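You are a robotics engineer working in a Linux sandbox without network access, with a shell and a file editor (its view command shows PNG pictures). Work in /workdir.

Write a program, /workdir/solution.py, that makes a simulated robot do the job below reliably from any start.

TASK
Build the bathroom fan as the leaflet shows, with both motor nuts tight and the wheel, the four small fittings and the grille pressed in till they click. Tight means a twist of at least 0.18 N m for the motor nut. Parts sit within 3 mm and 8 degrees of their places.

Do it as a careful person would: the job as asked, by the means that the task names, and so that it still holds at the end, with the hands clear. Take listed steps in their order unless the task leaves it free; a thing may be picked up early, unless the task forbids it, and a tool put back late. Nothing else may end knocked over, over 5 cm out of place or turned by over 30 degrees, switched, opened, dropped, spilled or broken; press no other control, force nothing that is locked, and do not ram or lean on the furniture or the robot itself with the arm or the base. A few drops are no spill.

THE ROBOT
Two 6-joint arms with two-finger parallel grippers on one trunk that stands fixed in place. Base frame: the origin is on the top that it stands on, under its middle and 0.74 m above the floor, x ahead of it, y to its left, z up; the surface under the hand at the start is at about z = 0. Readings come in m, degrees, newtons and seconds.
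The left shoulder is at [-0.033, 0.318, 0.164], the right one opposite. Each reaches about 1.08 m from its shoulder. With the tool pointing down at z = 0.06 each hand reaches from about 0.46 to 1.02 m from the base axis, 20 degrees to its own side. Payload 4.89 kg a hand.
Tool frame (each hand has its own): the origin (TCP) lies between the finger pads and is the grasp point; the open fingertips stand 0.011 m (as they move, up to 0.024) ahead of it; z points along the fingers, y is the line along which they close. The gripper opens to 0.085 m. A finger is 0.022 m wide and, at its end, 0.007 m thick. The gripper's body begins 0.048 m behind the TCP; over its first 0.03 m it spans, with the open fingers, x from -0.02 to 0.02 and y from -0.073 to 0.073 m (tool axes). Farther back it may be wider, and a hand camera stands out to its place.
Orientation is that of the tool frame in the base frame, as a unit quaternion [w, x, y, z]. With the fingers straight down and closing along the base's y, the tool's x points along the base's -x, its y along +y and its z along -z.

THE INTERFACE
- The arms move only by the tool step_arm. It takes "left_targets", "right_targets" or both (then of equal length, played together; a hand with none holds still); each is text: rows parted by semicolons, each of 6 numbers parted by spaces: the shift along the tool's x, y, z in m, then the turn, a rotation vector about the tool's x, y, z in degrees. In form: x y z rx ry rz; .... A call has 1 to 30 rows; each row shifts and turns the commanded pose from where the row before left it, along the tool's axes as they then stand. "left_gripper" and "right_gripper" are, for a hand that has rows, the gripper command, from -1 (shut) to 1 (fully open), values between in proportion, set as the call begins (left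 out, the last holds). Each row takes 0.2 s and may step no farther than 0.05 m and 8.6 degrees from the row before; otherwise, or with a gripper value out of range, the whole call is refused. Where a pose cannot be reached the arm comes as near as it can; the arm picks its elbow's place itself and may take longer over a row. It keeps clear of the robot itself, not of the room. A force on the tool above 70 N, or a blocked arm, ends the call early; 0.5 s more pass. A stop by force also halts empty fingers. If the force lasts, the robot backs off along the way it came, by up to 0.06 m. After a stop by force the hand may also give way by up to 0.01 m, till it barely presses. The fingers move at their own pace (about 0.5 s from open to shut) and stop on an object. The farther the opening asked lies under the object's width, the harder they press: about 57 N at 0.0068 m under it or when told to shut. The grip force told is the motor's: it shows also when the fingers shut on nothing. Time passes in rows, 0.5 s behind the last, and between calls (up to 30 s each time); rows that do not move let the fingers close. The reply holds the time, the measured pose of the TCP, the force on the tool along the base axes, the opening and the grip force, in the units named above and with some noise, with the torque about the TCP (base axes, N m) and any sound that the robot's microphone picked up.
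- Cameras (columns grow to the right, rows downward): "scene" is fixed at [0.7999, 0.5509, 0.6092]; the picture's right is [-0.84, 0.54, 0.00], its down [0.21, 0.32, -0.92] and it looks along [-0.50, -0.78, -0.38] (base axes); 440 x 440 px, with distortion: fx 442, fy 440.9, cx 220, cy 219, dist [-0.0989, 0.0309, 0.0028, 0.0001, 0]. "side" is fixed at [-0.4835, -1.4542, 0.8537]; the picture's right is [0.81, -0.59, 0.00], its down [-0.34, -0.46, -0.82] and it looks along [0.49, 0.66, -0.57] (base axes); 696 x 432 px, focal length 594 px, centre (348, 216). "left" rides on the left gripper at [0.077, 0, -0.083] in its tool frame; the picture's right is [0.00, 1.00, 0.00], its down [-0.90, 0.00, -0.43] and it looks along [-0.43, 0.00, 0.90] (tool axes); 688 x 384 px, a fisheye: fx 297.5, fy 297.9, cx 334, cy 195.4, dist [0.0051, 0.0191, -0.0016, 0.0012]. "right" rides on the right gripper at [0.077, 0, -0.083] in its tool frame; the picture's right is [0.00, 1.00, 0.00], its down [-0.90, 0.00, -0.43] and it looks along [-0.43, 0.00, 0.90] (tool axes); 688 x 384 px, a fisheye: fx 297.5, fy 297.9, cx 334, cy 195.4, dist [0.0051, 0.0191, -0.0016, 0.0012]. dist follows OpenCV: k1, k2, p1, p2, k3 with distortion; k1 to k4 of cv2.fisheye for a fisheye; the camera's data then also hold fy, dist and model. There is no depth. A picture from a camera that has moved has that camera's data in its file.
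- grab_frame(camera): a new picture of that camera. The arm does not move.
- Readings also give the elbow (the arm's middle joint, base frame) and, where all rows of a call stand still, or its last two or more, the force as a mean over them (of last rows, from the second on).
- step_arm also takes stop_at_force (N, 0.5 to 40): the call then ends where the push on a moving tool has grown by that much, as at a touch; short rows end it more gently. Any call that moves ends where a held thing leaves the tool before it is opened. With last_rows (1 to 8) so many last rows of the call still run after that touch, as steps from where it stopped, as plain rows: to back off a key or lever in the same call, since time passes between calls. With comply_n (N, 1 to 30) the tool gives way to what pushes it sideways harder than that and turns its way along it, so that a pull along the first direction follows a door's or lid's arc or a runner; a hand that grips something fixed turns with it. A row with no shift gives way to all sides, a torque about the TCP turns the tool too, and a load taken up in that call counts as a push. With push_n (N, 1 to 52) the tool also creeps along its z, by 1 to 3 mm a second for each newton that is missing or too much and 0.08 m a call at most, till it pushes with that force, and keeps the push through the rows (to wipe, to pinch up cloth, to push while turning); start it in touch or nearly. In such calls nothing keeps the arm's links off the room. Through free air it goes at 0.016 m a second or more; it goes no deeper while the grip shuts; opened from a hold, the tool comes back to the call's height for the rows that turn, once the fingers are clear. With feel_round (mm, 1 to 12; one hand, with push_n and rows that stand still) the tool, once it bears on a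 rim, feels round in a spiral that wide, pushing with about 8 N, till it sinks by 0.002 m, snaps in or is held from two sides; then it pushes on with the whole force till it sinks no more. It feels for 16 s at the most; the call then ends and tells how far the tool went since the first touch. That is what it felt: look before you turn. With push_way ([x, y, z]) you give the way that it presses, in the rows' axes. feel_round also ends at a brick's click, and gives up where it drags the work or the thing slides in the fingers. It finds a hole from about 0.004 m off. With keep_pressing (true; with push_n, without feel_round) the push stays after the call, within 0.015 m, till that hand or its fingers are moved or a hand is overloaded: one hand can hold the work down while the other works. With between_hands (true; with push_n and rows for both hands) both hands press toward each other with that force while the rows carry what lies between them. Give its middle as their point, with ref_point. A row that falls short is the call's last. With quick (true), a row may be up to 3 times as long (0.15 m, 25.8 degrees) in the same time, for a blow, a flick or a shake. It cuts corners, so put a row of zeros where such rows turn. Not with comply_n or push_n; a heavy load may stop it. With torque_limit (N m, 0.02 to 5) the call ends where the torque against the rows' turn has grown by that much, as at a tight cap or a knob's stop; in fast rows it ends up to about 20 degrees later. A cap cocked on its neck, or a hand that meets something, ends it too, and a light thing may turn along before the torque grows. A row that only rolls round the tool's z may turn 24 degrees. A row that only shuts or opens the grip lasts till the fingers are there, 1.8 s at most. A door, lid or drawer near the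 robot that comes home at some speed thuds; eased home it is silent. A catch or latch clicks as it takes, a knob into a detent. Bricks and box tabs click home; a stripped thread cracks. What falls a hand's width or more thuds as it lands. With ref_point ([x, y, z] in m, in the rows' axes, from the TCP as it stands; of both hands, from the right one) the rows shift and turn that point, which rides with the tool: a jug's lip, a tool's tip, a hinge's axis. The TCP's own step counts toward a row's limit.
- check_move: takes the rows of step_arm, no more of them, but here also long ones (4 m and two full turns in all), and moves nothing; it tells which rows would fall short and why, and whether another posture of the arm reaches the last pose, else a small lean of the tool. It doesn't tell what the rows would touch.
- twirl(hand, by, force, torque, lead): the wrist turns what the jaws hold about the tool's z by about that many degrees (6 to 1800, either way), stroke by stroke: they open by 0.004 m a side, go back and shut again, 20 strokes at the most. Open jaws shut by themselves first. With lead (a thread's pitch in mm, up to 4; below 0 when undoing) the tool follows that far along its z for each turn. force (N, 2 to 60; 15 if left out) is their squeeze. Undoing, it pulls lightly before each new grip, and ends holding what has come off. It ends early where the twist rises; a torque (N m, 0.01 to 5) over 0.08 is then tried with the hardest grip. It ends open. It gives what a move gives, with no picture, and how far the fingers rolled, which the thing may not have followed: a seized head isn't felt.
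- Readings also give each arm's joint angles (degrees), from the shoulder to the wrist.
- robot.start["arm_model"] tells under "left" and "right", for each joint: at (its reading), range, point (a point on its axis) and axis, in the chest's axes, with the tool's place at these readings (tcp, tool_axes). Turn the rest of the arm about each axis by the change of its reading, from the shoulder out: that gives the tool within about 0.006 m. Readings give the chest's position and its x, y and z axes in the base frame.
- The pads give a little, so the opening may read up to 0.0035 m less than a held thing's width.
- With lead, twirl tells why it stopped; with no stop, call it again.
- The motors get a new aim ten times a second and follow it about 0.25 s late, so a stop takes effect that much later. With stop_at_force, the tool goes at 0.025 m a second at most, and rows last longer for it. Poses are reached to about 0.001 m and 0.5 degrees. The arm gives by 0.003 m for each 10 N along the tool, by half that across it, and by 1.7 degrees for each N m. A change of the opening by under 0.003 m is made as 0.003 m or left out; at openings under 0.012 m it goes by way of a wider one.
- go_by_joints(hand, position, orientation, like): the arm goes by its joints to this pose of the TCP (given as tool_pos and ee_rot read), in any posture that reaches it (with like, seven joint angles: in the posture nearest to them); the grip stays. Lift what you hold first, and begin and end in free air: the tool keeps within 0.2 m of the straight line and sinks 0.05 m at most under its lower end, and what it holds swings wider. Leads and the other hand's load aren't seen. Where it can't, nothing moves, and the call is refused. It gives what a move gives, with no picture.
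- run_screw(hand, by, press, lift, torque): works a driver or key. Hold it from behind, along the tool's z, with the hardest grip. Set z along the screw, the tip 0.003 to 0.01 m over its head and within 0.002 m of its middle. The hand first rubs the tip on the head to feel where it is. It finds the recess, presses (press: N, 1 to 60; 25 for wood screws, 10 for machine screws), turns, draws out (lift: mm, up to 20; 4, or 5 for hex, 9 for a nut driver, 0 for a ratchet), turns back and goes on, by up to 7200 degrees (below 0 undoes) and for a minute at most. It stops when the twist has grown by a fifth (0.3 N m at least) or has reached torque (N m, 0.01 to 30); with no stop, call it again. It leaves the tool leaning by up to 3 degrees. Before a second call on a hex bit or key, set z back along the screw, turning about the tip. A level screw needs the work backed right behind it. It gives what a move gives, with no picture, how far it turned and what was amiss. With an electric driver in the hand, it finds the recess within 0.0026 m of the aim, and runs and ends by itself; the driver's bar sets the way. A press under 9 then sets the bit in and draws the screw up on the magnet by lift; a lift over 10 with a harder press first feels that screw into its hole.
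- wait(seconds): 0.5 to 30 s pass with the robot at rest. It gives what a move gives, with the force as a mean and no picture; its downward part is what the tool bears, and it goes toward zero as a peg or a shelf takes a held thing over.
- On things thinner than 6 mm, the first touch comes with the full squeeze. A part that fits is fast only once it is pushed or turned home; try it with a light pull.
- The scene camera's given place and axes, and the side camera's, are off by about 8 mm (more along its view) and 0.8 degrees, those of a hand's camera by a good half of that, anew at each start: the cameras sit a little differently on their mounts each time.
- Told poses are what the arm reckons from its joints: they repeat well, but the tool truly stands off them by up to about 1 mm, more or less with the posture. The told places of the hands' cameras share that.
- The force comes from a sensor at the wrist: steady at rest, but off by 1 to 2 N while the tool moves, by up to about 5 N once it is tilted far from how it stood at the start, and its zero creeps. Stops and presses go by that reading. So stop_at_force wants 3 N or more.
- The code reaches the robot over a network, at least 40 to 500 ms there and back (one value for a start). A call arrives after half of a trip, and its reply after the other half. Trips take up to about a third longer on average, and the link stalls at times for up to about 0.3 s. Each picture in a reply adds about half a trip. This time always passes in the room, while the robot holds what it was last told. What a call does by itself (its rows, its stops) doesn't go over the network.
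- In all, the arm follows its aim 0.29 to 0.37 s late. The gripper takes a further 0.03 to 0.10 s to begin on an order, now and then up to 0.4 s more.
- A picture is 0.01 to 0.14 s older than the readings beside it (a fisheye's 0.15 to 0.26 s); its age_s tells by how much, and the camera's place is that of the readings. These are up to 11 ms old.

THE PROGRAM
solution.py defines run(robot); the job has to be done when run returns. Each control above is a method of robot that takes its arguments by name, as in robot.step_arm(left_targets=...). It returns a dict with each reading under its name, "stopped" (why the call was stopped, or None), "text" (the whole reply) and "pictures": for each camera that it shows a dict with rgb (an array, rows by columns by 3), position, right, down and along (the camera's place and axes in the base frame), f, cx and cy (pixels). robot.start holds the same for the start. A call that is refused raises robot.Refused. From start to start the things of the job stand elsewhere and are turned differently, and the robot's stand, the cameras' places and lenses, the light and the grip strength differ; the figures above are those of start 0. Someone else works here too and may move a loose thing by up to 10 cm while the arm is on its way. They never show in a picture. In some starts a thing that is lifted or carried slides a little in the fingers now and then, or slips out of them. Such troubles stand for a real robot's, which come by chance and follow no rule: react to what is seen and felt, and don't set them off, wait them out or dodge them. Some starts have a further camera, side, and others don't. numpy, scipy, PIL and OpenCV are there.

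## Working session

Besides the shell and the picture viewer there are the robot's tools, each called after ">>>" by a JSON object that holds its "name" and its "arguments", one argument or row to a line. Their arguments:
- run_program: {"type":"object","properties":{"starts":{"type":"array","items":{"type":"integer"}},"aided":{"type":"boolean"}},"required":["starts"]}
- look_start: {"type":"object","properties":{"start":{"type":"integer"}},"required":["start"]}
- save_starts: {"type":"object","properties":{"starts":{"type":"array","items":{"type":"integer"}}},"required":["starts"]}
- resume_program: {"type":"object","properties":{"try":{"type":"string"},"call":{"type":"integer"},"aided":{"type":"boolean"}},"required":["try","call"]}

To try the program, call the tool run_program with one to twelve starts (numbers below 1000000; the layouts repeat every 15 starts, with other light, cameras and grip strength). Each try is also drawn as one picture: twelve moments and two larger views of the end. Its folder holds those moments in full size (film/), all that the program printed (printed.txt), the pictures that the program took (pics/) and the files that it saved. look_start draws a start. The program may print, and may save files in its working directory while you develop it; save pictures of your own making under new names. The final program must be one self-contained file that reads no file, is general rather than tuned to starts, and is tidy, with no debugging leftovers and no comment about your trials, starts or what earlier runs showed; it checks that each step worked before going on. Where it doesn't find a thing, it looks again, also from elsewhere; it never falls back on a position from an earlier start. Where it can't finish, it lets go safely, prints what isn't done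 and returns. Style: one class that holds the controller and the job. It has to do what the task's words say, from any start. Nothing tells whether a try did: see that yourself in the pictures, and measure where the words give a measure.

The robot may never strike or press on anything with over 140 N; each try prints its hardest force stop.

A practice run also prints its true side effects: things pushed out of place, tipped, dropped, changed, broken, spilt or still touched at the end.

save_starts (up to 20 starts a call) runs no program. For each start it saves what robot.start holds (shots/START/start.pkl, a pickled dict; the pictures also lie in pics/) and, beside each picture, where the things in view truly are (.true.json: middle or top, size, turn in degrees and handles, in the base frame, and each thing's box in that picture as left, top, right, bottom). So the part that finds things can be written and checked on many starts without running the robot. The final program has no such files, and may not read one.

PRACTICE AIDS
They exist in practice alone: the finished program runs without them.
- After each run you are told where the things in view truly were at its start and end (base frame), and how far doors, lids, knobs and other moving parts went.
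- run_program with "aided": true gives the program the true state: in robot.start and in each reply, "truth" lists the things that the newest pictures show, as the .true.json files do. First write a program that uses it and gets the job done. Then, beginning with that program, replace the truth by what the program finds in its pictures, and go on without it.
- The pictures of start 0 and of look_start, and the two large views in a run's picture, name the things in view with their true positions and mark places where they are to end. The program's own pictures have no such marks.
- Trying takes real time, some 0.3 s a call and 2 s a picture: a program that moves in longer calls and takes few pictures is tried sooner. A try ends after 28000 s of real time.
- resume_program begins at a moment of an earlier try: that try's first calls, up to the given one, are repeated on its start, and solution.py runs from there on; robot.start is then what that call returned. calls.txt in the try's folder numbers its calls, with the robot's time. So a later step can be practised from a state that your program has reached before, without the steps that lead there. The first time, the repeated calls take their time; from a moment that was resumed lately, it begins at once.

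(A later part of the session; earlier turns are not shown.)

```bash
cd /workdir; mkdir -p tools view; cat > tools/truth_table.py <<'E'
import json,glob,pickle,sys
for s in range(15):
    t={}
    allt=[]
    for f in glob.glob(f'shots/{s}/pics/*.true.json'):
        for th in json.load(open(f))['things']:
            key=(th['name'],tuple(th['centre']))
            if key not in t: t[key]=th
    st=pickle.load(open(f'shots/{s}/start.pkl','rb'))
    print('== start',s,'L',st['left_tool_pos'],'R',st['right_tool_pos'],list(st['pictures']), st['chest position'])
    for k in sorted(t):
        th=t[k]
        print('   %-22s'%th['name'],th['centre'],th.get('size'),th.get('yaw'),th.get('tilt'),th.get('foot_top_z'))
E
python3 tools/truth_table.py
```

```text
== start 0 L [0.3844, -0.0597, 0.3073] R [0.2076, -0.9168, 0.3582] ['scene', 'right', 'left', 'side'] [0.0001, -0.0, 0.1638]
   blower wheel           [0.432, -0.825, 0.019] [0.1, 0.1, 0.026] -90.0 0 [0.006, 0.032]
   cable gland            [0.147, -0.971, 0.014] [0.025, 0.024, 0.028] 29.0 0 [0.0, 0.028]
   duct collar            [0.44, -0.949, 0.051] [0.042, 0.084, 0.09] -124.0 0 [0.006, 0.096]
   fan grille             [0.383, -0.3, 0.023] [0.222, 0.212, 0.033] -90.0 0 [0.006, 0.039]
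   fan grille board       [0.35, -0.3, 0.006] [0.27, 0.3, 0.012] -90.0 0 [0.0, 0.012]
   fan housing            [0.35, -0.568, 0.041] [0.209, 0.19, 0.082] -86.0 0 [0.0, 0.082]
   fan motor              [0.325, -0.855, 0.038] [0.15, 0.052, 0.064] -90.0 0 [0.006, 0.07]
   fan parts board        [0.35, -0.89, 0.006] [0.27, 0.3, 0.012] -90.0 0 [0.0, 0.012]
   fan receptacle         [0.242, -0.805, 0.021] [0.024, 0.02, 0.03] -90.0 0 [0.006, 0.036]
   humidity sensor        [0.242, -0.97, 0.022] [0.036, 0.02, 0.032] -90.0 0 [0.006, 0.038]
   motor capacitor        [0.308, -0.976, 0.019] [0.025, 0.025, 0.037] -60.0 90 [0.006, 0.031]
   motor mount            [0.083, -0.178, 0.006] [0.022, 0.022, 0.012] 159.0 0 [0.0, 0.012]
   motor mount            [0.095, -0.319, 0.006] [0.022, 0.022, 0.012] -152.0 0 [0.0, 0.012]
   motor nut              [0.233, -0.373, 0.014] [0.026, 0.026, 0.015] 159.0 0 [0.006, 0.021]
   motor nut              [0.265, -0.13, 0.008] [0.026, 0.026, 0.015] -90.0 0 [0.0, 0.015]
   orange crew t-shirt    [0.192, 0.143, 0.044] None None None None
== start 1 L [0.3884, -0.0108, 0.353] R [0.2074, -0.9198, 0.3636] ['scene', 'right', 'left', 'side'] [-0.0002, -0.0002, 0.164]
   blower wheel           [0.435, -0.825, 0.019] [0.1, 0.1, 0.026] -88.0 0 [0.006, 0.032]
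   cable gland            [0.117, -0.946, 0.014] [0.025, 0.024, 0.028] 61.0 0 [0.0, 0.028]
   duct collar            [0.441, -0.959, 0.051] [0.042, 0.084, 0.09] -88.0 0 [0.006, 0.096]
   fan grille             [0.383, -0.3, 0.023] [0.222, 0.212, 0.033] -90.0 0 [0.006, 0.039]
   fan housing            [0.355, -0.613, 0.041] [0.209, 0.19, 0.082] -82.0 0 [0.0, 0.082]
   fan motor              [0.33, -0.859, 0.038] [0.15, 0.052, 0.064] -88.0 0 [0.006, 0.07]
   fan parts board        [0.356, -0.893, 0.006] [0.27, 0.3, 0.012] -88.0 0 [0.0, 0.012]
   fan receptacle         [0.263, -0.815, 0.016] [0.024, 0.02, 0.03] -142.0 90 [0.006, 0.026]
   humidity sensor        [0.251, -0.977, 0.022] [0.036, 0.02, 0.032] -88.0 0 [0.006, 0.038]
   motor capacitor        [0.349, -1.007, 0.019] [0.025, 0.025, 0.037] 153.0 90 [0.006, 0.031]
   motor mount            [0.096, -0.297, 0.006] [0.022, 0.022, 0.012] 83.0 0 [0.0, 0.012]
   motor mount            [0.271, -0.143, 0.006] [0.022, 0.022, 0.012] -10.0 0 [0.0, 0.012]
   motor nut              [0.186, -0.282, 0.008] [0.026, 0.026, 0.015] -165.0 0 [0.0, 0.015]
   motor nut              [0.233, -0.39, 0.014] [0.026, 0.026, 0.015] -90.0 0 [0.006, 0.021]
   orange crew t-shirt    [0.192, 0.143, 0.044] None None None None
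== start 2 L [0.3869, -0.0349, 0.3357] R [0.2068, -0.9274, 0.3107] ['scene', 'right', 'left', 'side'] [0.0002, -0.0002, 0.1641]
   blower wheel           [0.43, -0.833, 0.019] [0.1, 0.1, 0.026] -87.0 0 [0.006, 0.032]
   cable gland            [0.217, -0.92, 0.02] [0.025, 0.024, 0.028] -57.0 0 [0.006, 0.034]
   duct collar            [0.427, -0.976, 0.051] [0.042, 0.084, 0.09] 1.0 0 [0.006, 0.096]
   fan grille             [0.383, -0.3, 0.023] [0.222, 0.212, 0.033] -90.0 0 [0.006, 0.039]
   fan grille board       [0.35, -0.3, 0.006] [0.27, 0.3, 0.012] -90.0 0 [0.0, 0.012]
   fan housing            [0.348, -0.606, 0.041] [0.209, 0.19, 0.082] -94.0 0 [0.0, 0.082]
   fan motor              [0.332, -0.846, 0.038] [0.15, 0.052, 0.064] 93.0 0 [0.006, 0.07]
   fan parts board        [0.352, -0.903, 0.006] [0.27, 0.3, 0.012] -87.0 0 [0.0, 0.012]
   fan receptacle         [0.251, -0.796, 0.016] [0.024, 0.02, 0.03] 68.0 90 [0.006, 0.026]
   humidity sensor        [0.249, -0.989, 0.022] [0.036, 0.02, 0.032] -87.0 0 [0.006, 0.038]
   motor capacitor        [0.371, -1.005, 0.019] [0.025, 0.025, 0.037] 128.0 90 [0.006, 0.031]
   motor mount            [0.241, -0.147, 0.006] [0.022, 0.022, 0.012] -10.0 0 [0.0, 0.012]
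   motor mount            [0.284, -0.141, 0.006] [0.022, 0.022, 0.012] -20.0 0 [0.0, 0.012]
   motor nut              [0.221, -0.195, 0.014] [0.026, 0.026, 0.015] 149.0 0 [0.006, 0.021]
   motor nut              [0.241, -0.358, 0.014] [0.026, 0.026, 0.015] -84.0 0 [0.006, 0.021]
   orange crew t-shirt    [0.192, 0.143, 0.044] None None None None
== start 3 L [0.5594, -0.0459, 0.3268] R [0.2077, -0.911, 0.3554] ['scene', 'right', 'left', 'side'] [0.0001, -0.0001, 0.1641]
   blower wheel           [0.432, -0.825, 0.019] [0.1, 0.1, 0.026] -90.0 0 [0.006, 0.032]
   cable gland            [0.128, -0.917, 0.014] [0.025, 0.024, 0.028] -32.0 0 [0.0, 0.028]
   duct collar            [0.453, -0.975, 0.051] [0.042, 0.084, 0.09] 70.0 0 [0.006, 0.096]
   fan grille             [0.383, -0.3, 0.023] [0.222, 0.212, 0.033] -90.0 0 [0.006, 0.039]
   fan housing            [0.334, -0.601, 0.041] [0.209, 0.19, 0.082] 24.0 0 [0.0, 0.082]
   fan motor              [0.325, -0.855, 0.038] [0.15, 0.052, 0.064] -90.0 0 [0.006, 0.07]
   fan parts board        [0.35, -0.89, 0.006] [0.27, 0.3, 0.012] -90.0 0 [0.0, 0.012]
   fan receptacle         [0.242, -0.805, 0.021] [0.024, 0.02, 0.03] -90.0 0 [0.006, 0.036]
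   humidity sensor        [0.28, -0.97, 0.016] [0.036, 0.02, 0.032] -90.0 90 [0.006, 0.026]
   motor capacitor        [0.344, -0.981, 0.019] [0.025, 0.025, 0.037] 123.0 90 [0.006, 0.031]
   motor mount            [0.139, -0.232, 0.006] [0.022, 0.022, 0.012] 101.0 0 [0.0, 0.012]
   motor mount            [0.254, -0.141, 0.006] [0.022, 0.022, 0.012] -61.0 0 [0.0, 0.012]
   motor nut              [0.185, -0.312, 0.008] [0.026, 0.026, 0.015] 155.0 0 [0.0, 0.015]
   motor nut              [0.233, -0.39, 0.014] [0.026, 0.026, 0.015] -90.0 0 [0.006, 0.021]
== start 4 L [0.3867, -0.0402, 0.3286] R [0.2062, -0.9216, 0.2765] ['scene', 'right', 'left', 'side'] [-0.0001, -0.0001, 0.1638]
   blower wheel           [0.436, -0.81, 0.019] [0.1, 0.1, 0.026] 101.0 0 [0.006, 0.032]
   cable gland            [0.132, -0.864, 0.014] [0.025, 0.024, 0.028] -53.0 0 [0.0, 0.028]
   duct collar            [0.423, -0.99, 0.051] [0.042, 0.084, 0.09] -67.0 0 [0.006, 0.096]
   fan grille             [0.383, -0.3, 0.023] [0.222, 0.212, 0.033] -90.0 0 [0.006, 0.039]
   fan grille board       [0.35, -0.3, 0.006] [0.27, 0.3, 0.012] -90.0 0 [0.0, 0.012]
   fan housing            [0.304, -0.58, 0.041] [0.209, 0.19, 0.082] 168.0 0 [0.0, 0.082]
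   fan motor              [0.325, -0.855, 0.038] [0.15, 0.052, 0.064] -90.0 0 [0.006, 0.07]
   fan parts board        [0.35, -0.89, 0.006] [0.27, 0.3, 0.012] -90.0 0 [0.0, 0.012]
   fan receptacle         [0.272, -0.808, 0.016] [0.024, 0.02, 0.03] -57.0 90 [0.006, 0.026]
   humidity sensor        [0.242, -0.97, 0.022] [0.036, 0.02, 0.032] -90.0 0 [0.006, 0.038]
   motor capacitor        [0.281, -0.985, 0.019] [0.025, 0.025, 0.037] 47.0 90 [0.006, 0.031]
   motor mount            [0.245, -0.334, 0.012] [0.022, 0.022, 0.012] -18.0 0 [0.006, 0.018]
   motor mount            [0.271, -0.143, 0.006] [0.022, 0.022, 0.012] 65.0 0 [0.0, 0.012]
   motor nut              [0.081, -0.28, 0.008] [0.026, 0.026, 0.015] -176.0 0 [0.0, 0.015]
   motor nut              [0.233, -0.39, 0.014] [0.026, 0.026, 0.015] -90.0 0 [0.006, 0.021]
   orange crew t-shirt    [0.192, 0.143, 0.044] None None None None
== start 5 L [0.4681, -0.0784, 0.357] R [0.2067, -0.9233, 0.3267] ['scene', 'right', 'left', 'side'] [-0.0001, 0.0001, 0.164]
   blower wheel           [0.432, -0.825, 0.019] [0.1, 0.1, 0.026] -90.0 0 [0.006, 0.032]
   cable gland            [0.229, -0.902, 0.02] [0.025, 0.024, 0.028] -171.0 0 [0.006, 0.034]
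   duct collar            [0.438, -0.96, 0.051] [0.042, 0.084, 0.09] 27.0 0 [0.006, 0.096]
   fan grille             [0.383, -0.3, 0.023] [0.222, 0.212, 0.033] -90.0 0 [0.006, 0.039]
   fan grille board       [0.35, -0.3, 0.006] [0.27, 0.3, 0.012] -90.0 0 [0.0, 0.012]
   fan housing            [0.355, -0.595, 0.041] [0.209, 0.19, 0.082] 150.0 0 [0.0, 0.082]
   fan motor              [0.325, -0.855, 0.038] [0.15, 0.052, 0.064] -90.0 0 [0.006, 0.07]
   fan parts board        [0.35, -0.89, 0.006] [0.27, 0.3, 0.012] -90.0 0 [0.0, 0.012]
   fan receptacle         [0.303, -0.972, 0.016] [0.024, 0.02, 0.03] 24.0 90 [0.006, 0.026]
   humidity sensor        [0.242, -0.97, 0.022] [0.036, 0.02, 0.032] -90.0 0 [0.006, 0.038]
   motor capacitor        [0.355, -0.982, 0.019] [0.025, 0.025, 0.037] 118.0 90 [0.006, 0.031]
   motor mount            [0.126, -0.295, 0.006] [0.022, 0.022, 0.012] 92.0 0 [0.0, 0.012]
   motor mount            [0.265, -0.147, 0.006] [0.022, 0.022, 0.012] 105.0 0 [0.0, 0.012]
   motor nut              [0.065, -0.302, 0.008] [0.026, 0.026, 0.015] -29.0 0 [0.0, 0.015]
   motor nut              [0.233, -0.39, 0.014] [0.026, 0.026, 0.015] -90.0 0 [0.006, 0.021]
== start 6 L [0.3841, -0.056, 0.2936] R [0.208, -0.9117, 0.3524] ['scene', 'right', 'left', 'side'] [0.0, 0.0001, 0.1641]
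   blower wheel           [0.434, -0.859, 0.019] [0.1, 0.1, 0.026] 92.0 0 [0.006, 0.032]
   cable gland            [0.169, -0.895, 0.014] [0.025, 0.024, 0.028] -75.0 0 [0.0, 0.028]
   duct collar            [0.416, -0.974, 0.051] [0.042, 0.084, 0.09] 1.0 0 [0.006, 0.096]
   fan grille             [0.383, -0.3, 0.023] [0.222, 0.212, 0.033] -90.0 0 [0.006, 0.039]
   fan grille board       [0.35, -0.3, 0.006] [0.27, 0.3, 0.012] -90.0 0 [0.0, 0.012]
   fan housing            [0.357, -0.603, 0.041] [0.209, 0.19, 0.082] 151.0 0 [0.0, 0.082]
   fan motor              [0.325, -0.855, 0.038] [0.15, 0.052, 0.064] -90.0 0 [0.006, 0.07]
   fan parts board        [0.35, -0.89, 0.006] [0.27, 0.3, 0.012] -90.0 0 [0.0, 0.012]
   fan receptacle         [0.242, -0.805, 0.021] [0.024, 0.02, 0.03] -90.0 0 [0.006, 0.036]
   humidity sensor        [0.25, -1.003, 0.016] [0.036, 0.02, 0.032] 1.0 90 [0.006, 0.026]
   motor capacitor        [0.334, -1.004, 0.019] [0.025, 0.025, 0.037] 40.0 90 [0.006, 0.031]
   motor mount            [0.097, -0.281, 0.006] [0.022, 0.022, 0.012] -108.0 0 [0.0, 0.012]
   motor mount            [0.216, -0.136, 0.006] [0.022, 0.022, 0.012] 100.0 0 [0.0, 0.012]
   motor nut              [0.063, -0.194, 0.008] [0.026, 0.026, 0.015] 177.0 0 [0.0, 0.015]
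   motor nut              [0.233, -0.39, 0.014] [0.026, 0.026, 0.015] -90.0 0 [0.006, 0.021]
   orange crew t-shirt    [0.192, 0.143, 0.044] None None None None
== start 7 L [0.4672, -0.0828, 0.3308] R [0.2071, -0.9232, 0.3223] ['scene', 'right', 'left', 'side'] [0.0, -0.0, 0.1641]
   blower wheel           [0.432, -0.825, 0.019] [0.1, 0.1, 0.026] -90.0 0 [0.006, 0.032]
   cable gland            [0.15, -0.845, 0.014] [0.025, 0.024, 0.028] 135.0 0 [0.0, 0.028]
   duct collar            [0.408, -0.93, 0.051] [0.042, 0.084, 0.09] 94.0 0 [0.006, 0.096]
   fan grille             [0.383, -0.305, 0.023] [0.222, 0.212, 0.033] -90.0 0 [0.006, 0.039]
   fan grille board       [0.35, -0.305, 0.006] [0.27, 0.3, 0.012] -90.0 0 [0.0, 0.012]
   fan housing            [0.368, -0.596, 0.041] [0.209, 0.19, 0.082] -88.0 0 [0.0, 0.082]
   fan motor              [0.325, -0.855, 0.038] [0.15, 0.052, 0.064] -90.0 0 [0.006, 0.07]
   fan parts board        [0.35, -0.89, 0.006] [0.27, 0.3, 0.012] -90.0 0 [0.0, 0.012]
   fan receptacle         [0.24, -0.791, 0.016] [0.024, 0.02, 0.03] 76.0 90 [0.006, 0.026]
   humidity sensor        [0.242, -0.97, 0.022] [0.036, 0.02, 0.032] -90.0 0 [0.006, 0.038]
   motor capacitor        [0.284, -0.966, 0.019] [0.025, 0.025, 0.037] 117.0 90 [0.006, 0.031]
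   motor mount            [0.16, -0.139, 0.006] [0.022, 0.022, 0.012] 84.0 0 [0.0, 0.012]
   motor mount            [0.253, -0.135, 0.006] [0.022, 0.022, 0.012] 65.0 0 [0.0, 0.012]
   motor nut              [0.19, -0.278, 0.01] [0.026, 0.026, 0.015] 24.0 30 [-0.005, 0.025]
   motor nut              [0.232, -0.394, 0.014] [0.026, 0.026, 0.015] -90.0 0 [0.006, 0.021]
== start 8 L [0.5606, -0.0011, 0.3314] R [0.2066, -0.9255, 0.3603] ['scene', 'right', 'left', 'side'] [-0.0001, 0.0001, 0.164]
   blower wheel           [0.432, -0.825, 0.019] [0.1, 0.1, 0.026] -90.0 0 [0.006, 0.032]
   cable gland            [0.155, -0.863, 0.014] [0.025, 0.024, 0.028] 138.0 0 [0.0, 0.028]
   duct collar            [0.419, -0.972, 0.051] [0.042, 0.084, 0.09] -66.0 0 [0.006, 0.096]
   fan grille             [0.383, -0.3, 0.023] [0.222, 0.212, 0.033] -90.0 0 [0.006, 0.039]
   fan housing            [0.319, -0.634, 0.041] [0.209, 0.19, 0.082] 93.0 0 [0.0, 0.082]
   fan motor              [0.325, -0.855, 0.038] [0.15, 0.052, 0.064] -90.0 0 [0.006, 0.07]
   fan parts board        [0.35, -0.89, 0.006] [0.27, 0.3, 0.012] -90.0 0 [0.0, 0.012]
   fan receptacle         [0.272, -0.806, 0.016] [0.024, 0.02, 0.03] -85.0 90 [0.006, 0.026]
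   humidity sensor        [0.272, -0.969, 0.016] [0.036, 0.02, 0.032] -158.0 90 [0.006, 0.026]
   motor capacitor        [0.325, -0.982, 0.025] [0.025, 0.025, 0.037] -90.0 0 [0.006, 0.043]
   motor mount            [0.092, -0.248, 0.006] [0.022, 0.022, 0.012] 128.0 0 [0.0, 0.012]
   motor mount            [0.129, -0.181, 0.006] [0.022, 0.022, 0.012] 92.0 0 [0.0, 0.012]
   motor nut              [0.165, -0.306, 0.008] [0.026, 0.026, 0.015] 6.0 0 [0.0, 0.015]
   motor nut              [0.233, -0.39, 0.014] [0.026, 0.026, 0.015] -90.0 0 [0.006, 0.021]
== start 9 L [0.4748, -0.0052, 0.3002] R [0.2062, -0.9283, 0.27] ['scene', 'right', 'left', 'side'] [0.0, -0.0001, 0.164]
   blower wheel           [0.432, -0.825, 0.019] [0.1, 0.1, 0.026] -90.0 0 [0.006, 0.032]
   cable gland            [0.066, -0.941, 0.014] [0.025, 0.024, 0.028] 150.0 0 [0.0, 0.028]
   duct collar            [0.406, -0.951, 0.051] [0.042, 0.084, 0.09] 144.0 0 [0.006, 0.096]
   fan grille             [0.383, -0.3, 0.023] [0.222, 0.212, 0.033] -90.0 0 [0.006, 0.039]
   fan grille board       [0.35, -0.3, 0.006] [0.27, 0.3, 0.012] -90.0 0 [0.0, 0.012]
   fan housing            [0.349, -0.59, 0.041] [0.209, 0.19, 0.082] 76.0 0 [0.0, 0.082]
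   fan motor              [0.325, -0.855, 0.038] [0.15, 0.052, 0.064] -90.0 0 [0.006, 0.07]
   fan parts board        [0.35, -0.89, 0.006] [0.27, 0.3, 0.012] -90.0 0 [0.0, 0.012]
   fan receptacle         [0.269, -0.779, 0.016] [0.024, 0.02, 0.03] -178.0 90 [0.006, 0.026]
   humidity sensor        [0.242, -0.97, 0.022] [0.036, 0.02, 0.032] -90.0 0 [0.006, 0.038]
   motor capacitor        [0.29, -0.987, 0.019] [0.025, 0.025, 0.037] 123.0 90 [0.006, 0.031]
   motor mount            [0.139, -0.148, 0.006] [0.022, 0.022, 0.012] 96.0 0 [0.0, 0.012]
   motor mount            [0.292, -0.14, 0.006] [0.022, 0.022, 0.012] 68.0 0 [0.0, 0.012]
   motor nut              [0.087, -0.268, 0.008] [0.026, 0.026, 0.015] -43.0 0 [0.0, 0.015]
   motor nut              [0.233, -0.39, 0.014] [0.026, 0.026, 0.015] -90.0 0 [0.006, 0.021]
   orange crew t-shirt    [0.192, 0.143, 0.044] None None None None
== start 10 L [0.5607, -0.0296, 0.3138] R [0.2077, -0.9127, 0.2839] ['scene', 'right', 'left', 'side'] [0.0, 0.0001, 0.1641]
   blower wheel           [0.435, -0.838, 0.019] [0.1, 0.1, 0.026] -89.0 0 [0.006, 0.032]
   cable gland            [0.169, -0.914, 0.014] [0.025, 0.024, 0.028] 76.0 0 [0.0, 0.028]
   duct collar            [0.452, -0.999, 0.051] [0.042, 0.084, 0.09] -110.0 0 [0.006, 0.096]
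   fan grille             [0.383, -0.3, 0.023] [0.222, 0.212, 0.033] -90.0 0 [0.006, 0.039]
   fan housing            [0.312, -0.601, 0.041] [0.209, 0.19, 0.082] -22.0 0 [0.0, 0.082]
   fan motor              [0.328, -0.87, 0.038] [0.15, 0.052, 0.064] -89.0 0 [0.006, 0.07]
   fan parts board        [0.354, -0.905, 0.006] [0.27, 0.3, 0.012] -89.0 0 [0.0, 0.012]
   fan receptacle         [0.244, -0.823, 0.021] [0.024, 0.02, 0.03] -89.0 0 [0.006, 0.036]
   humidity sensor        [0.248, -0.987, 0.022] [0.036, 0.02, 0.032] -89.0 0 [0.006, 0.038]
   motor capacitor        [0.309, -0.987, 0.019] [0.025, 0.025, 0.037] -94.0 90 [0.006, 0.031]
   motor mount            [0.124, -0.169, 0.006] [0.022, 0.022, 0.012] -88.0 0 [0.0, 0.012]
   motor mount            [0.251, -0.195, 0.012] [0.022, 0.022, 0.012] -7.0 0 [0.006, 0.018]
   motor nut              [0.123, -0.248, 0.008] [0.026, 0.026, 0.015] 159.0 0 [0.0, 0.015]
   motor nut              [0.231, -0.363, 0.014] [0.026, 0.026, 0.015] -148.0 0 [0.006, 0.021]
== start 11 L [0.388, -0.0189, 0.3583] R [0.2076, -0.9141, 0.2941] ['scene', 'right', 'left', 'side'] [0.0001, -0.0001, 0.1639]
   blower wheel           [0.439, -0.857, 0.019] [0.1, 0.1, 0.026] 17.0 0 [0.006, 0.032]
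   cable gland            [0.14, -0.895, 0.014] [0.025, 0.024, 0.028] 154.0 0 [0.0, 0.028]
   duct collar            [0.396, -0.993, 0.051] [0.042, 0.084, 0.09] -108.0 0 [0.006, 0.096]
   fan grille             [0.383, -0.3, 0.023] [0.222, 0.212, 0.033] -90.0 0 [0.006, 0.039]
   fan housing            [0.312, -0.581, 0.041] [0.209, 0.19, 0.082] 90.0 0 [0.0, 0.082]
   fan motor              [0.325, -0.855, 0.038] [0.15, 0.052, 0.064] -90.0 0 [0.006, 0.07]
   fan parts board        [0.35, -0.89, 0.006] [0.27, 0.3, 0.012] -90.0 0 [0.0, 0.012]
   fan receptacle         [0.253, -0.818, 0.016] [0.024, 0.02, 0.03] 60.0 90 [0.006, 0.026]
   humidity sensor        [0.242, -0.97, 0.022] [0.036, 0.02, 0.032] -90.0 0 [0.006, 0.038]
   motor capacitor        [0.325, -0.982, 0.025] [0.025, 0.025, 0.037] -90.0 0 [0.006, 0.043]
   motor mount            [0.054, -0.204, 0.006] [0.022, 0.022, 0.012] -53.0 0 [0.0, 0.012]
   motor mount            [0.239, -0.148, 0.006] [0.022, 0.022, 0.012] 129.0 0 [0.0, 0.012]
   motor nut              [0.233, -0.39, 0.014] [0.026, 0.026, 0.015] -90.0 0 [0.006, 0.021]
   motor nut              [0.238, -0.207, 0.014] [0.026, 0.026, 0.015] 144.0 0 [0.006, 0.021]
   orange crew t-shirt    [0.192, 0.143, 0.044] None None None None
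== start 12 L [0.5589, -0.0512, 0.3215] R [0.2081, -0.9134, 0.2614] ['scene', 'right', 'left', 'side'] [0.0, 0.0002, 0.1638]
   blower wheel           [0.432, -0.825, 0.019] [0.1, 0.1, 0.026] -90.0 0 [0.006, 0.032]
   cable gland            [0.124, -0.866, 0.014] [0.025, 0.024, 0.028] 47.0 0 [0.0, 0.028]
   duct collar            [0.462, -0.975, 0.051] [0.042, 0.084, 0.09] -66.0 0 [0.006, 0.096]
   fan grille             [0.383, -0.3, 0.023] [0.222, 0.212, 0.033] -90.0 0 [0.006, 0.039]
   fan housing            [0.293, -0.583, 0.041] [0.209, 0.19, 0.082] -161.0 0 [0.0, 0.082]
   fan motor              [0.325, -0.855, 0.038] [0.15, 0.052, 0.064] -90.0 0 [0.006, 0.07]
   fan parts board        [0.35, -0.89, 0.006] [0.27, 0.3, 0.012] -90.0 0 [0.0, 0.012]
   fan receptacle         [0.273, -0.78, 0.016] [0.024, 0.02, 0.03] 109.0 90 [0.006, 0.026]
   humidity sensor        [0.234, -0.992, 0.016] [0.036, 0.02, 0.032] -42.0 90 [0.006, 0.026]
   motor capacitor        [0.355, -0.993, 0.019] [0.025, 0.025, 0.037] -3.0 90 [0.006, 0.031]
   motor mount            [0.132, -0.133, 0.006] [0.022, 0.022, 0.012] -79.0 0 [0.0, 0.012]
   motor mount            [0.138, -0.256, 0.006] [0.022, 0.022, 0.012] 50.0 0 [0.0, 0.012]
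   motor nut              [0.073, -0.255, 0.008] [0.026, 0.026, 0.015] 145.0 0 [0.0, 0.015]
   motor nut              [0.233, -0.39, 0.014] [0.026, 0.026, 0.015] -90.0 0 [0.006, 0.021]
== start 13 L [0.3868, -0.038, 0.3516] R [0.2067, -0.926, 0.3014] ['scene', 'right', 'left', 'side'] [-0.0, 0.0, 0.164]
   blower wheel           [0.432, -0.825, 0.019] [0.1, 0.1, 0.026] -90.0 0 [0.006, 0.032]
   cable gland            [0.156, -0.889, 0.014] [0.025, 0.024, 0.028] 56.0 0 [0.0, 0.028]
   duct collar            [0.41, -0.951, 0.051] [0.042, 0.084, 0.09] -88.0 0 [0.006, 0.096]
   fan grille             [0.383, -0.3, 0.023] [0.222, 0.212, 0.033] -90.0 0 [0.006, 0.039]
   fan grille board       [0.35, -0.3, 0.006] [0.27, 0.3, 0.012] -90.0 0 [0.0, 0.012]
   fan housing            [0.315, -0.605, 0.041] [0.209, 0.19, 0.082] -17.0 0 [0.0, 0.082]
   fan motor              [0.325, -0.855, 0.038] [0.15, 0.052, 0.064] -90.0 0 [0.006, 0.07]
   fan parts board        [0.35, -0.89, 0.006] [0.27, 0.3, 0.012] -90.0 0 [0.0, 0.012]
   fan receptacle         [0.232, -0.825, 0.016] [0.024, 0.02, 0.03] 119.0 90 [0.006, 0.026]
   humidity sensor        [0.268, -0.967, 0.016] [0.036, 0.02, 0.032] -110.0 90 [0.006, 0.026]
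   motor capacitor        [0.325, -0.982, 0.025] [0.025, 0.025, 0.037] -90.0 0 [0.006, 0.043]
   motor mount            [0.156, -0.316, 0.006] [0.022, 0.022, 0.012] 145.0 0 [0.0, 0.012]
   motor mount            [0.285, -0.133, 0.006] [0.022, 0.022, 0.012] -116.0 0 [0.0, 0.012]
   motor nut              [0.16, -0.148, 0.008] [0.026, 0.026, 0.015] -167.0 0 [0.0, 0.015]
   motor nut              [0.246, -0.371, 0.014] [0.026, 0.026, 0.015] 171.0 0 [0.006, 0.021]
   orange crew t-shirt    [0.192, 0.143, 0.044] None None None None
== start 14 L [0.5612, -0.0064, 0.3424] R [0.2068, -0.9222, 0.2965] ['scene', 'right', 'left', 'side'] [-0.0001, 0.0001, 0.1641]
   blower wheel           [0.432, -0.825, 0.019] [0.1, 0.1, 0.026] -90.0 0 [0.006, 0.032]
   cable gland            [0.13, -0.985, 0.014] [0.025, 0.024, 0.028] 30.0 0 [0.0, 0.028]
   duct collar            [0.432, -0.959, 0.051] [0.042, 0.084, 0.09] -90.0 0 [0.006, 0.096]
   fan grille             [0.372, -0.302, 0.023] [0.222, 0.212, 0.033] 0.0 0 [0.006, 0.039]
   fan housing            [0.317, -0.599, 0.041] [0.209, 0.19, 0.082] -40.0 0 [0.0, 0.082]
   fan motor              [0.325, -0.855, 0.038] [0.15, 0.052, 0.064] -90.0 0 [0.006, 0.07]
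   fan parts board        [0.35, -0.89, 0.006] [0.27, 0.3, 0.012] -90.0 0 [0.0, 0.012]
   fan receptacle         [0.242, -0.805, 0.021] [0.024, 0.02, 0.03] -90.0 0 [0.006, 0.036]
   humidity sensor        [0.264, -1.0, 0.016] [0.036, 0.02, 0.032] 168.0 90 [0.006, 0.026]
   motor capacitor        [0.325, -0.982, 0.025] [0.025, 0.025, 0.037] -90.0 0 [0.006, 0.043]
   motor mount            [0.134, -0.251, 0.006] [0.022, 0.022, 0.012] -34.0 0 [0.0, 0.012]
   motor mount            [0.271, -0.141, 0.006] [0.022, 0.022, 0.012] 92.0 0 [0.0, 0.012]
   motor nut              [0.187, -0.163, 0.008] [0.026, 0.026, 0.015] -77.0 0 [0.0, 0.015]
   motor nut              [0.233, -0.39, 0.014] [0.026, 0.026, 0.015] -90.0 0 [0.006, 0.021]
```

```bash
cd /workdir; python3 -c "
import cv2,numpy as np
for c in ['right','left','side','scene']:
    im=cv2.imread(f'shots/0/pics/000_{c}.png')
    cv2.imwrite(f'view/s0_{c}.png',cv2.resize(im,None,fx=2.2,fy=2.2,interpolation=cv2.INTER_CUBIC))
"
```

```text
(no output)
```

View /workdir/view/s0_right.png

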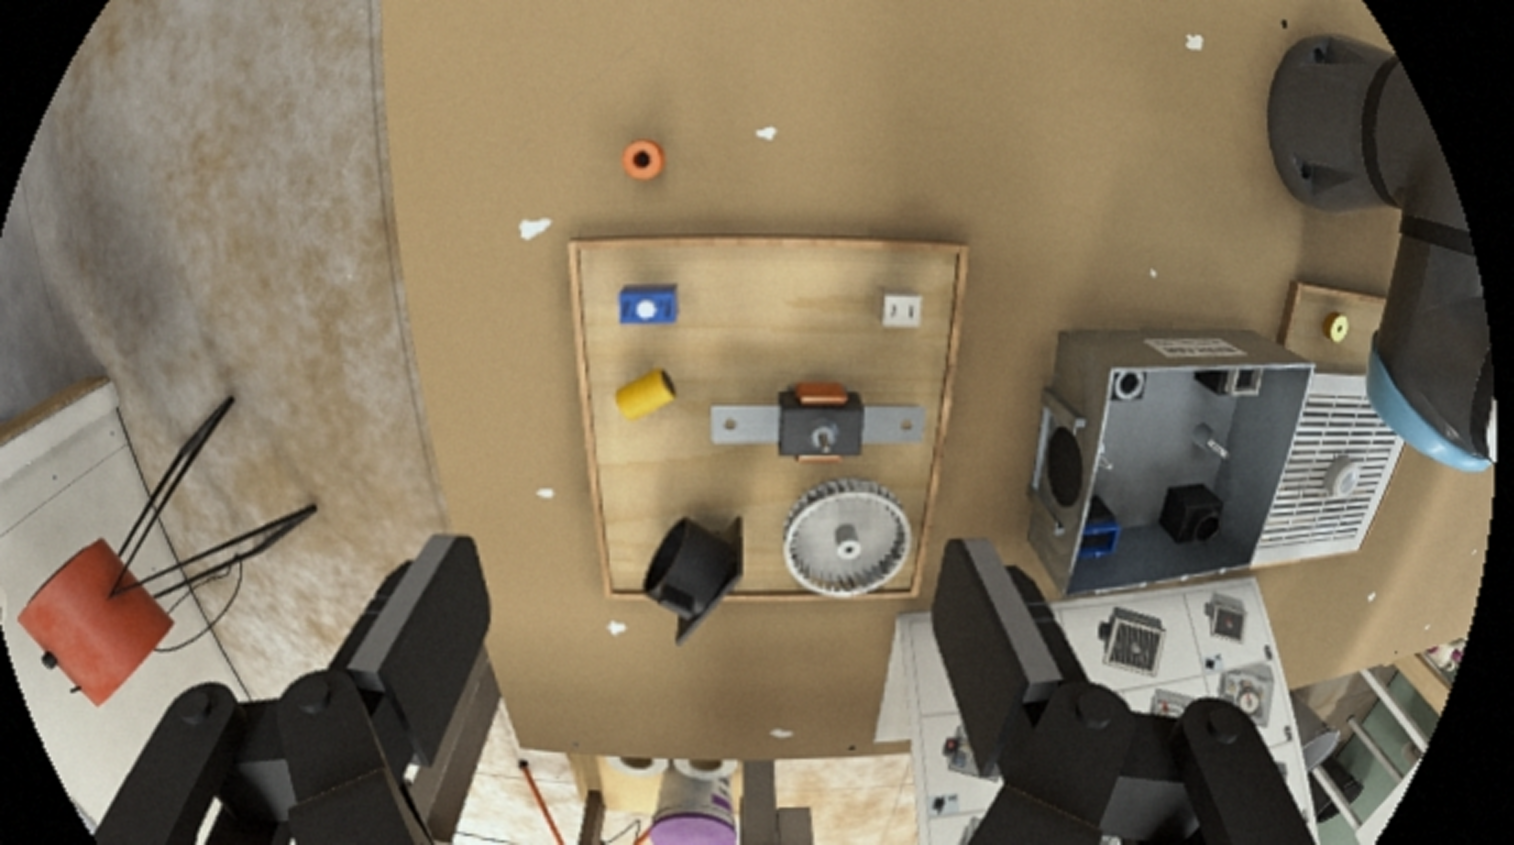

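View /workdir/view/s0_side.png

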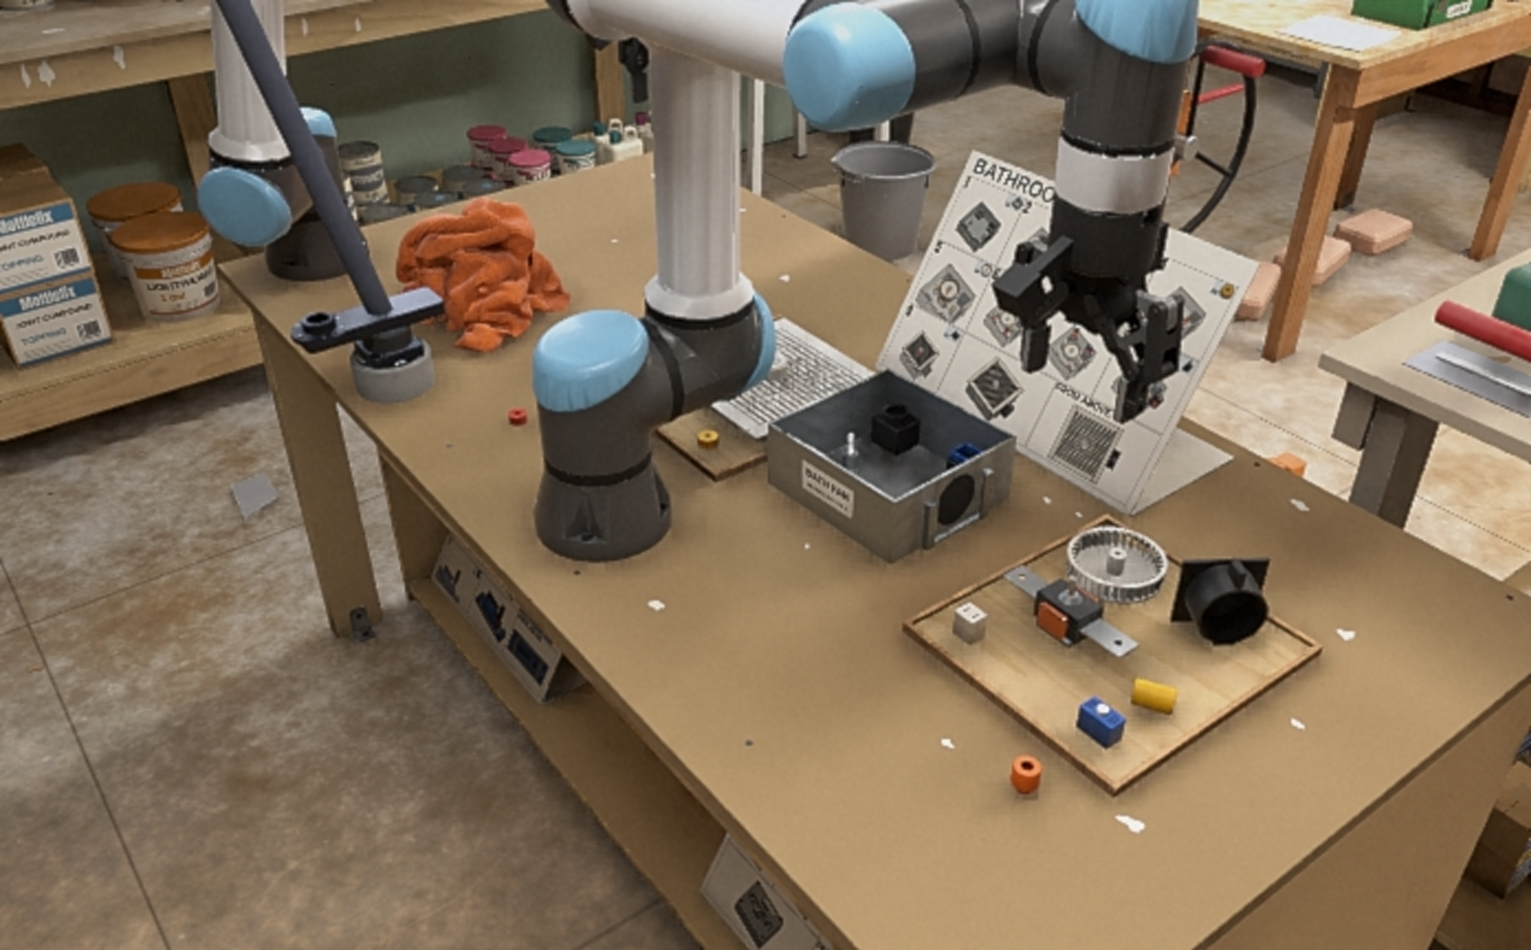

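```bash
cd /workdir; cat > tools/lib0.py <<'E'
import numpy as np, cv2, pickle, time
from scipy.spatial.transform import Rotation as Rot

def q2R(q): return Rot.from_quat([q[1],q[2],q[3],q[0]]).as_matrix()
def R2q(R):
    x,y,z,w=Rot.from_matrix(R).as_quat(); return [w,x,y,z]
def Rz(a): return Rot.from_euler('z',a,degrees=True).as_matrix()
def Ry(a): return Rot.from_euler('y',a,degrees=True).as_matrix()
def Rx(a): return Rot.from_euler('x',a,degrees=True).as_matrix()
DOWN=np.diag([-1.,1,-1])
def down(yaw): return Rz(yaw)@DOWN

class Ex:
    def __init__(s,robot):
        s.r=robot; s.last=robot.start; s.shots=[]
    def pose(s,h): return np.array(s.last[h+'_tool_pos']),q2R(s.last[h+'_ee_rot'])
    def rows(s,p0,R0,p1,R1,step=0.045,turn=8.):
        rv=Rot.from_matrix(R0.T@R1).as_rotvec()
        n=max(1,int(np.ceil(max(np.linalg.norm(p1-p0)/step,np.degrees(np.linalg.norm(rv))/turn))))
        out=[];R=R0
        for i in range(n):
            out.append(list(R.T@(p1-p0)/n)+list(np.degrees(rv)/n))
            R=R@Rot.from_rotvec(rv/n).as_matrix()
        return out
    def txt(s,rows): return '; '.join(' '.join('%.6f'%v for v in r) for r in rows)
    def go(s,h,p,R=None,grip=None,step=0.045,turn=8.,**kw):
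        p0,R0=s.pose(h)
        if R is None: R=R0
        rows=s.rows(p0,R0,np.array(p,float),R,step,turn)
        for i in range(0,len(rows),30):
            a={h+'_targets':s.txt(rows[i:i+30])}
            if grip is not None: a[h+'_gripper']=grip
            s.last=s.r.step_arm(**a,**kw)
        p2,R2=s.pose(h)
        print(h,'go',np.round(p,4),'err',np.round((p2-p)*1000,1),'%.2f'%np.degrees(Rot.from_matrix(R.T@R2).magnitude()),'F',s.last[h+'_ft_force'],'gap',s.last[h+'_finger_gap'],'q',s.last[h+'_joint angles'],s.last['stopped'],list(s.last.get('pictures',{})),s.last['time_s'])
        return s.last
    def shot(s,cam,name):
        r=s.r.grab_frame(camera=cam)
        p=r['pictures'][cam]
        s.shots.append((name,p,{k:v for k,v in r.items() if k!='pictures'}))
        cv2.imwrite(name+'.png',p['rgb'][:,:,::-1])
        return p
    def save(s): pickle.dump(s.shots,open('shots.pkl','wb'))
E
cat tools/lib0.py > solution.py; cat >> solution.py <<'E'
def run(robot):
    e=Ex(robot)
    print([m for m in dir(robot) if not m.startswith('_')])
    r=e.go('right',[0.30,-0.75,0.33],down(0))
    print(r['text'])
    e.go('right',[0.36,-0.55,0.33],down(0)@Ry(-35))
    p=e.shot('right','leaf0'); print(e.shots[-1][2]['text'])
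    e.go('right',[0.45,-0.55,0.25],down(0)@Ry(-35))
    e.shot('right','leaf1')
    e.go('right',[0.33,-0.57,0.25],down(0))
    e.shot('right','house0')
    e.go('right',[0.38,-0.57,0.17],down(0))
    e.shot('right','house1')
    e.save()
E
```

```text
(no output)
```

>>> {"name": "run_program", "arguments": {
  "starts": [0],
  "aided": true
}}

```text
start 0: the program ran to its end; ended at 8 s after 9 calls; force stops 0; side effects: none; picture: runs/002_start0/film.png
truly, at the start (base frame, m): fan housing middle [0.35, -0.568, 0.041], turned -86.0 degrees; motor mount middle [0.095, -0.319, 0.006], turned -152.0 degrees; fan motor middle [0.325, -0.855, 0.038], turned -90.0 degrees; motor mount middle [0.083, -0.178, 0.006], turned 159.0 degrees; duct collar middle [0.44, -0.949, 0.051], turned -124.0 degrees; motor nut middle [0.265, -0.13, 0.008], turned -90.0 degrees; motor capacitor middle [0.308, -0.976, 0.019], turned -60.0 degrees; motor nut middle [0.233, -0.373, 0.014], turned 159.0 degrees; blower wheel middle [0.432, -0.825, 0.019], turned -90.0 degrees; fan grille middle [0.383, -0.3, 0.023], turned -90.0 degrees; fan receptacle middle [0.242, -0.805, 0.021], turned -90.0 degrees; cable gland middle [0.147, -0.971, 0.014], turned 29.0 degrees; humidity sensor middle [0.242, -0.97, 0.022], turned -90.0 degrees; orange crew t-shirt middle [0.192, 0.143, 0.044], its own corners (two of the hem, then the upper outer ends) [[0.098, 0.135, 0.003], [0.202, 0.162, 0.002], [0.111, 0.014, 0.012], [0.123, 0.202, 0.001]], the middle of its top edge [0.302, 0.111, 0.004], 12% lying open; fan parts board middle [0.35, -0.89, 0.006], turned -90.0 degrees; fan grille board middle [0.35, -0.3, 0.006], turned -90.0 degrees
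truly, at the end (base frame, m): fan housing middle [0.35, -0.568, 0.041], turned -86.0 degrees; motor mount middle [0.095, -0.319, 0.006], turned -152.0 degrees; fan motor middle [0.325, -0.855, 0.038], turned -90.0 degrees; motor mount middle [0.083, -0.178, 0.006], turned 159.0 degrees; duct collar middle [0.44, -0.949, 0.051], turned -124.0 degrees; motor nut middle [0.265, -0.13, 0.008], turned -90.0 degrees; motor capacitor middle [0.308, -0.976, 0.019], turned -60.0 degrees; motor nut middle [0.233, -0.373, 0.014], turned 159.0 degrees; blower wheel middle [0.432, -0.825, 0.019], turned -90.0 degrees; fan grille middle [0.383, -0.3, 0.023], turned -90.0 degrees; fan receptacle middle [0.242, -0.805, 0.021], turned -90.0 degrees; cable gland middle [0.147, -0.971, 0.014], turned 29.0 degrees; humidity sensor middle [0.242, -0.97, 0.022], turned -90.0 degrees; fan leaflet middle [0.618, -0.555, 0.133], turned -89.0 degrees; fan grille board middle [0.35, -0.3, 0.006], turned -90.0 degrees; fan parts board middle [0.35, -0.89, 0.006], turned -90.0 degrees
['Refused', 'start']
right go [ 0.3  -0.75  0.33] err [-0.2  0.6  0. ] 0.16 F [0.2, -0.8, -0.4] gap 0.0851 q [-73.1, -14.6, 0.0, 105.1, 90.6, 90.1, -73.0] None [] 1.7
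time_s: 1.7
left_tool_pos: [0.3844, -0.0597, 0.3072]
left_ee_rot: [0.0, 0.0, 1.0, 0.0]
left_ft_force: [0.0, -0.2, -0.1]
left_ft_torque: [0.03, 0.0, 0.0]
left_finger_gap: 0.0851
left_grasp_force: 0.0
left_joint angles: [42.5, 9.8, 0.0, 85.1, 94.9, 90.0, 42.6]
left_elbow: [0.109, 0.3659, 0.5831]
right_tool_pos: [0.2998, -0.7494, 0.33]
right_ee_rot: [-0.001, 0.0, 1.0, -0.001]
right_ft_force: [0.2, -0.8, -0.4]
right_ft_torque: [0.12, 0.02, -0.01]
right_finger_gap: 0.0851
right_grasp_force: 0.0
right_joint angles: [-73.1, -14.6, 0.0, 105.1, 90.6, 90.1, -73.0]
right_elbow: [0.0351, -0.315, 0.5751]
right joints allow a turn about the tool's z of: [240.0, -100.0]
chest position: [0.0001, -0.0, 0.1638]
chest axes: [[1.0, 0.0001, 0.0], [-0.0001, 1.0, 0.0], [0.0, 0.0, 1.0]]
right go [ 0.36 -0.55  0.33] err [ 0.5 -0.2  0.7] 0.18 F [2.7, 0.0, -1.7] gap 0.0851 q [-78.9, -49.7, 0.0, 128.4, 86.3, 55.9, -76.5] None [] 3.5
taken
right go [ 0.45 -0.55  0.25] err [ 0.4  0.  -0.1] 0.23 F [2.1, -0.1, -0.8] gap 0.0851 q [-55.7, -30.8, 0.0, 138.2, 128.8, 61.6, -50.2] None [] 4.9
right go [ 0.33 -0.57  0.25] err [-0.7 -0.4  1.2] 0.58 F [0.4, -1.1, 0.1] gap 0.0851 q [-55.1, -30.4, 0.0, 126.0, 96.2, 89.8, -55.0] None [] 6.8
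right go [ 0.38 -0.57  0.17] err [ 0.2  0.7 -0.9] 0.38 F [0.5, -0.3, -0.1] gap 0.0851 q [-47.1, -18.0, 0.0, 131.6, 113.4, 90.3, -47.0] None [] 8.2
```

```bash
cd /workdir; ls -R runs/002_start0; cat runs/002_start0/calls.txt; python3 -c "
import cv2,numpy as np
for c in ['leaf0','leaf1','house0','house1']:
    im=cv2.imread(f'runs/002_start0/{c}.png')
    cv2.imwrite(f'view/{c}.png',cv2.resize(im,None,fx=2.2,fy=2.2,interpolation=cv2.INTER_CUBIC))
"
```

```text
runs/002_start0:
calls.txt
film
film.png
house0.png
house1.png
leaf0.png
leaf1.png
pics
printed.txt
shots.pkl
solution.py

runs/002_start0/film:
00_0s.png
01_0s.png
02_0s.png
03_7s.png
04_7s.png
05_7s.png
06_7s.png
07_7s.png
08_7s.png
09_8s.png
10_8s.png
11_8s.png

runs/002_start0/pics:
000_left.json
000_left.png
000_right.json
000_right.png
000_scene.json
000_scene.png
000_side.json
000_side.png
003_right.json
003_right.png
005_right.json
005_right.png
008_right.json
008_right.png
010_right.json
010_right.png
1 1.7 s step_arm
2 3.5 s step_arm
3 3.5 s grab_frame
4 4.9 s step_arm
5 5.0 s grab_frame
6 6.8 s step_arm
7 6.9 s grab_frame
8 8.2 s step_arm
9 8.3 s grab_frame
```

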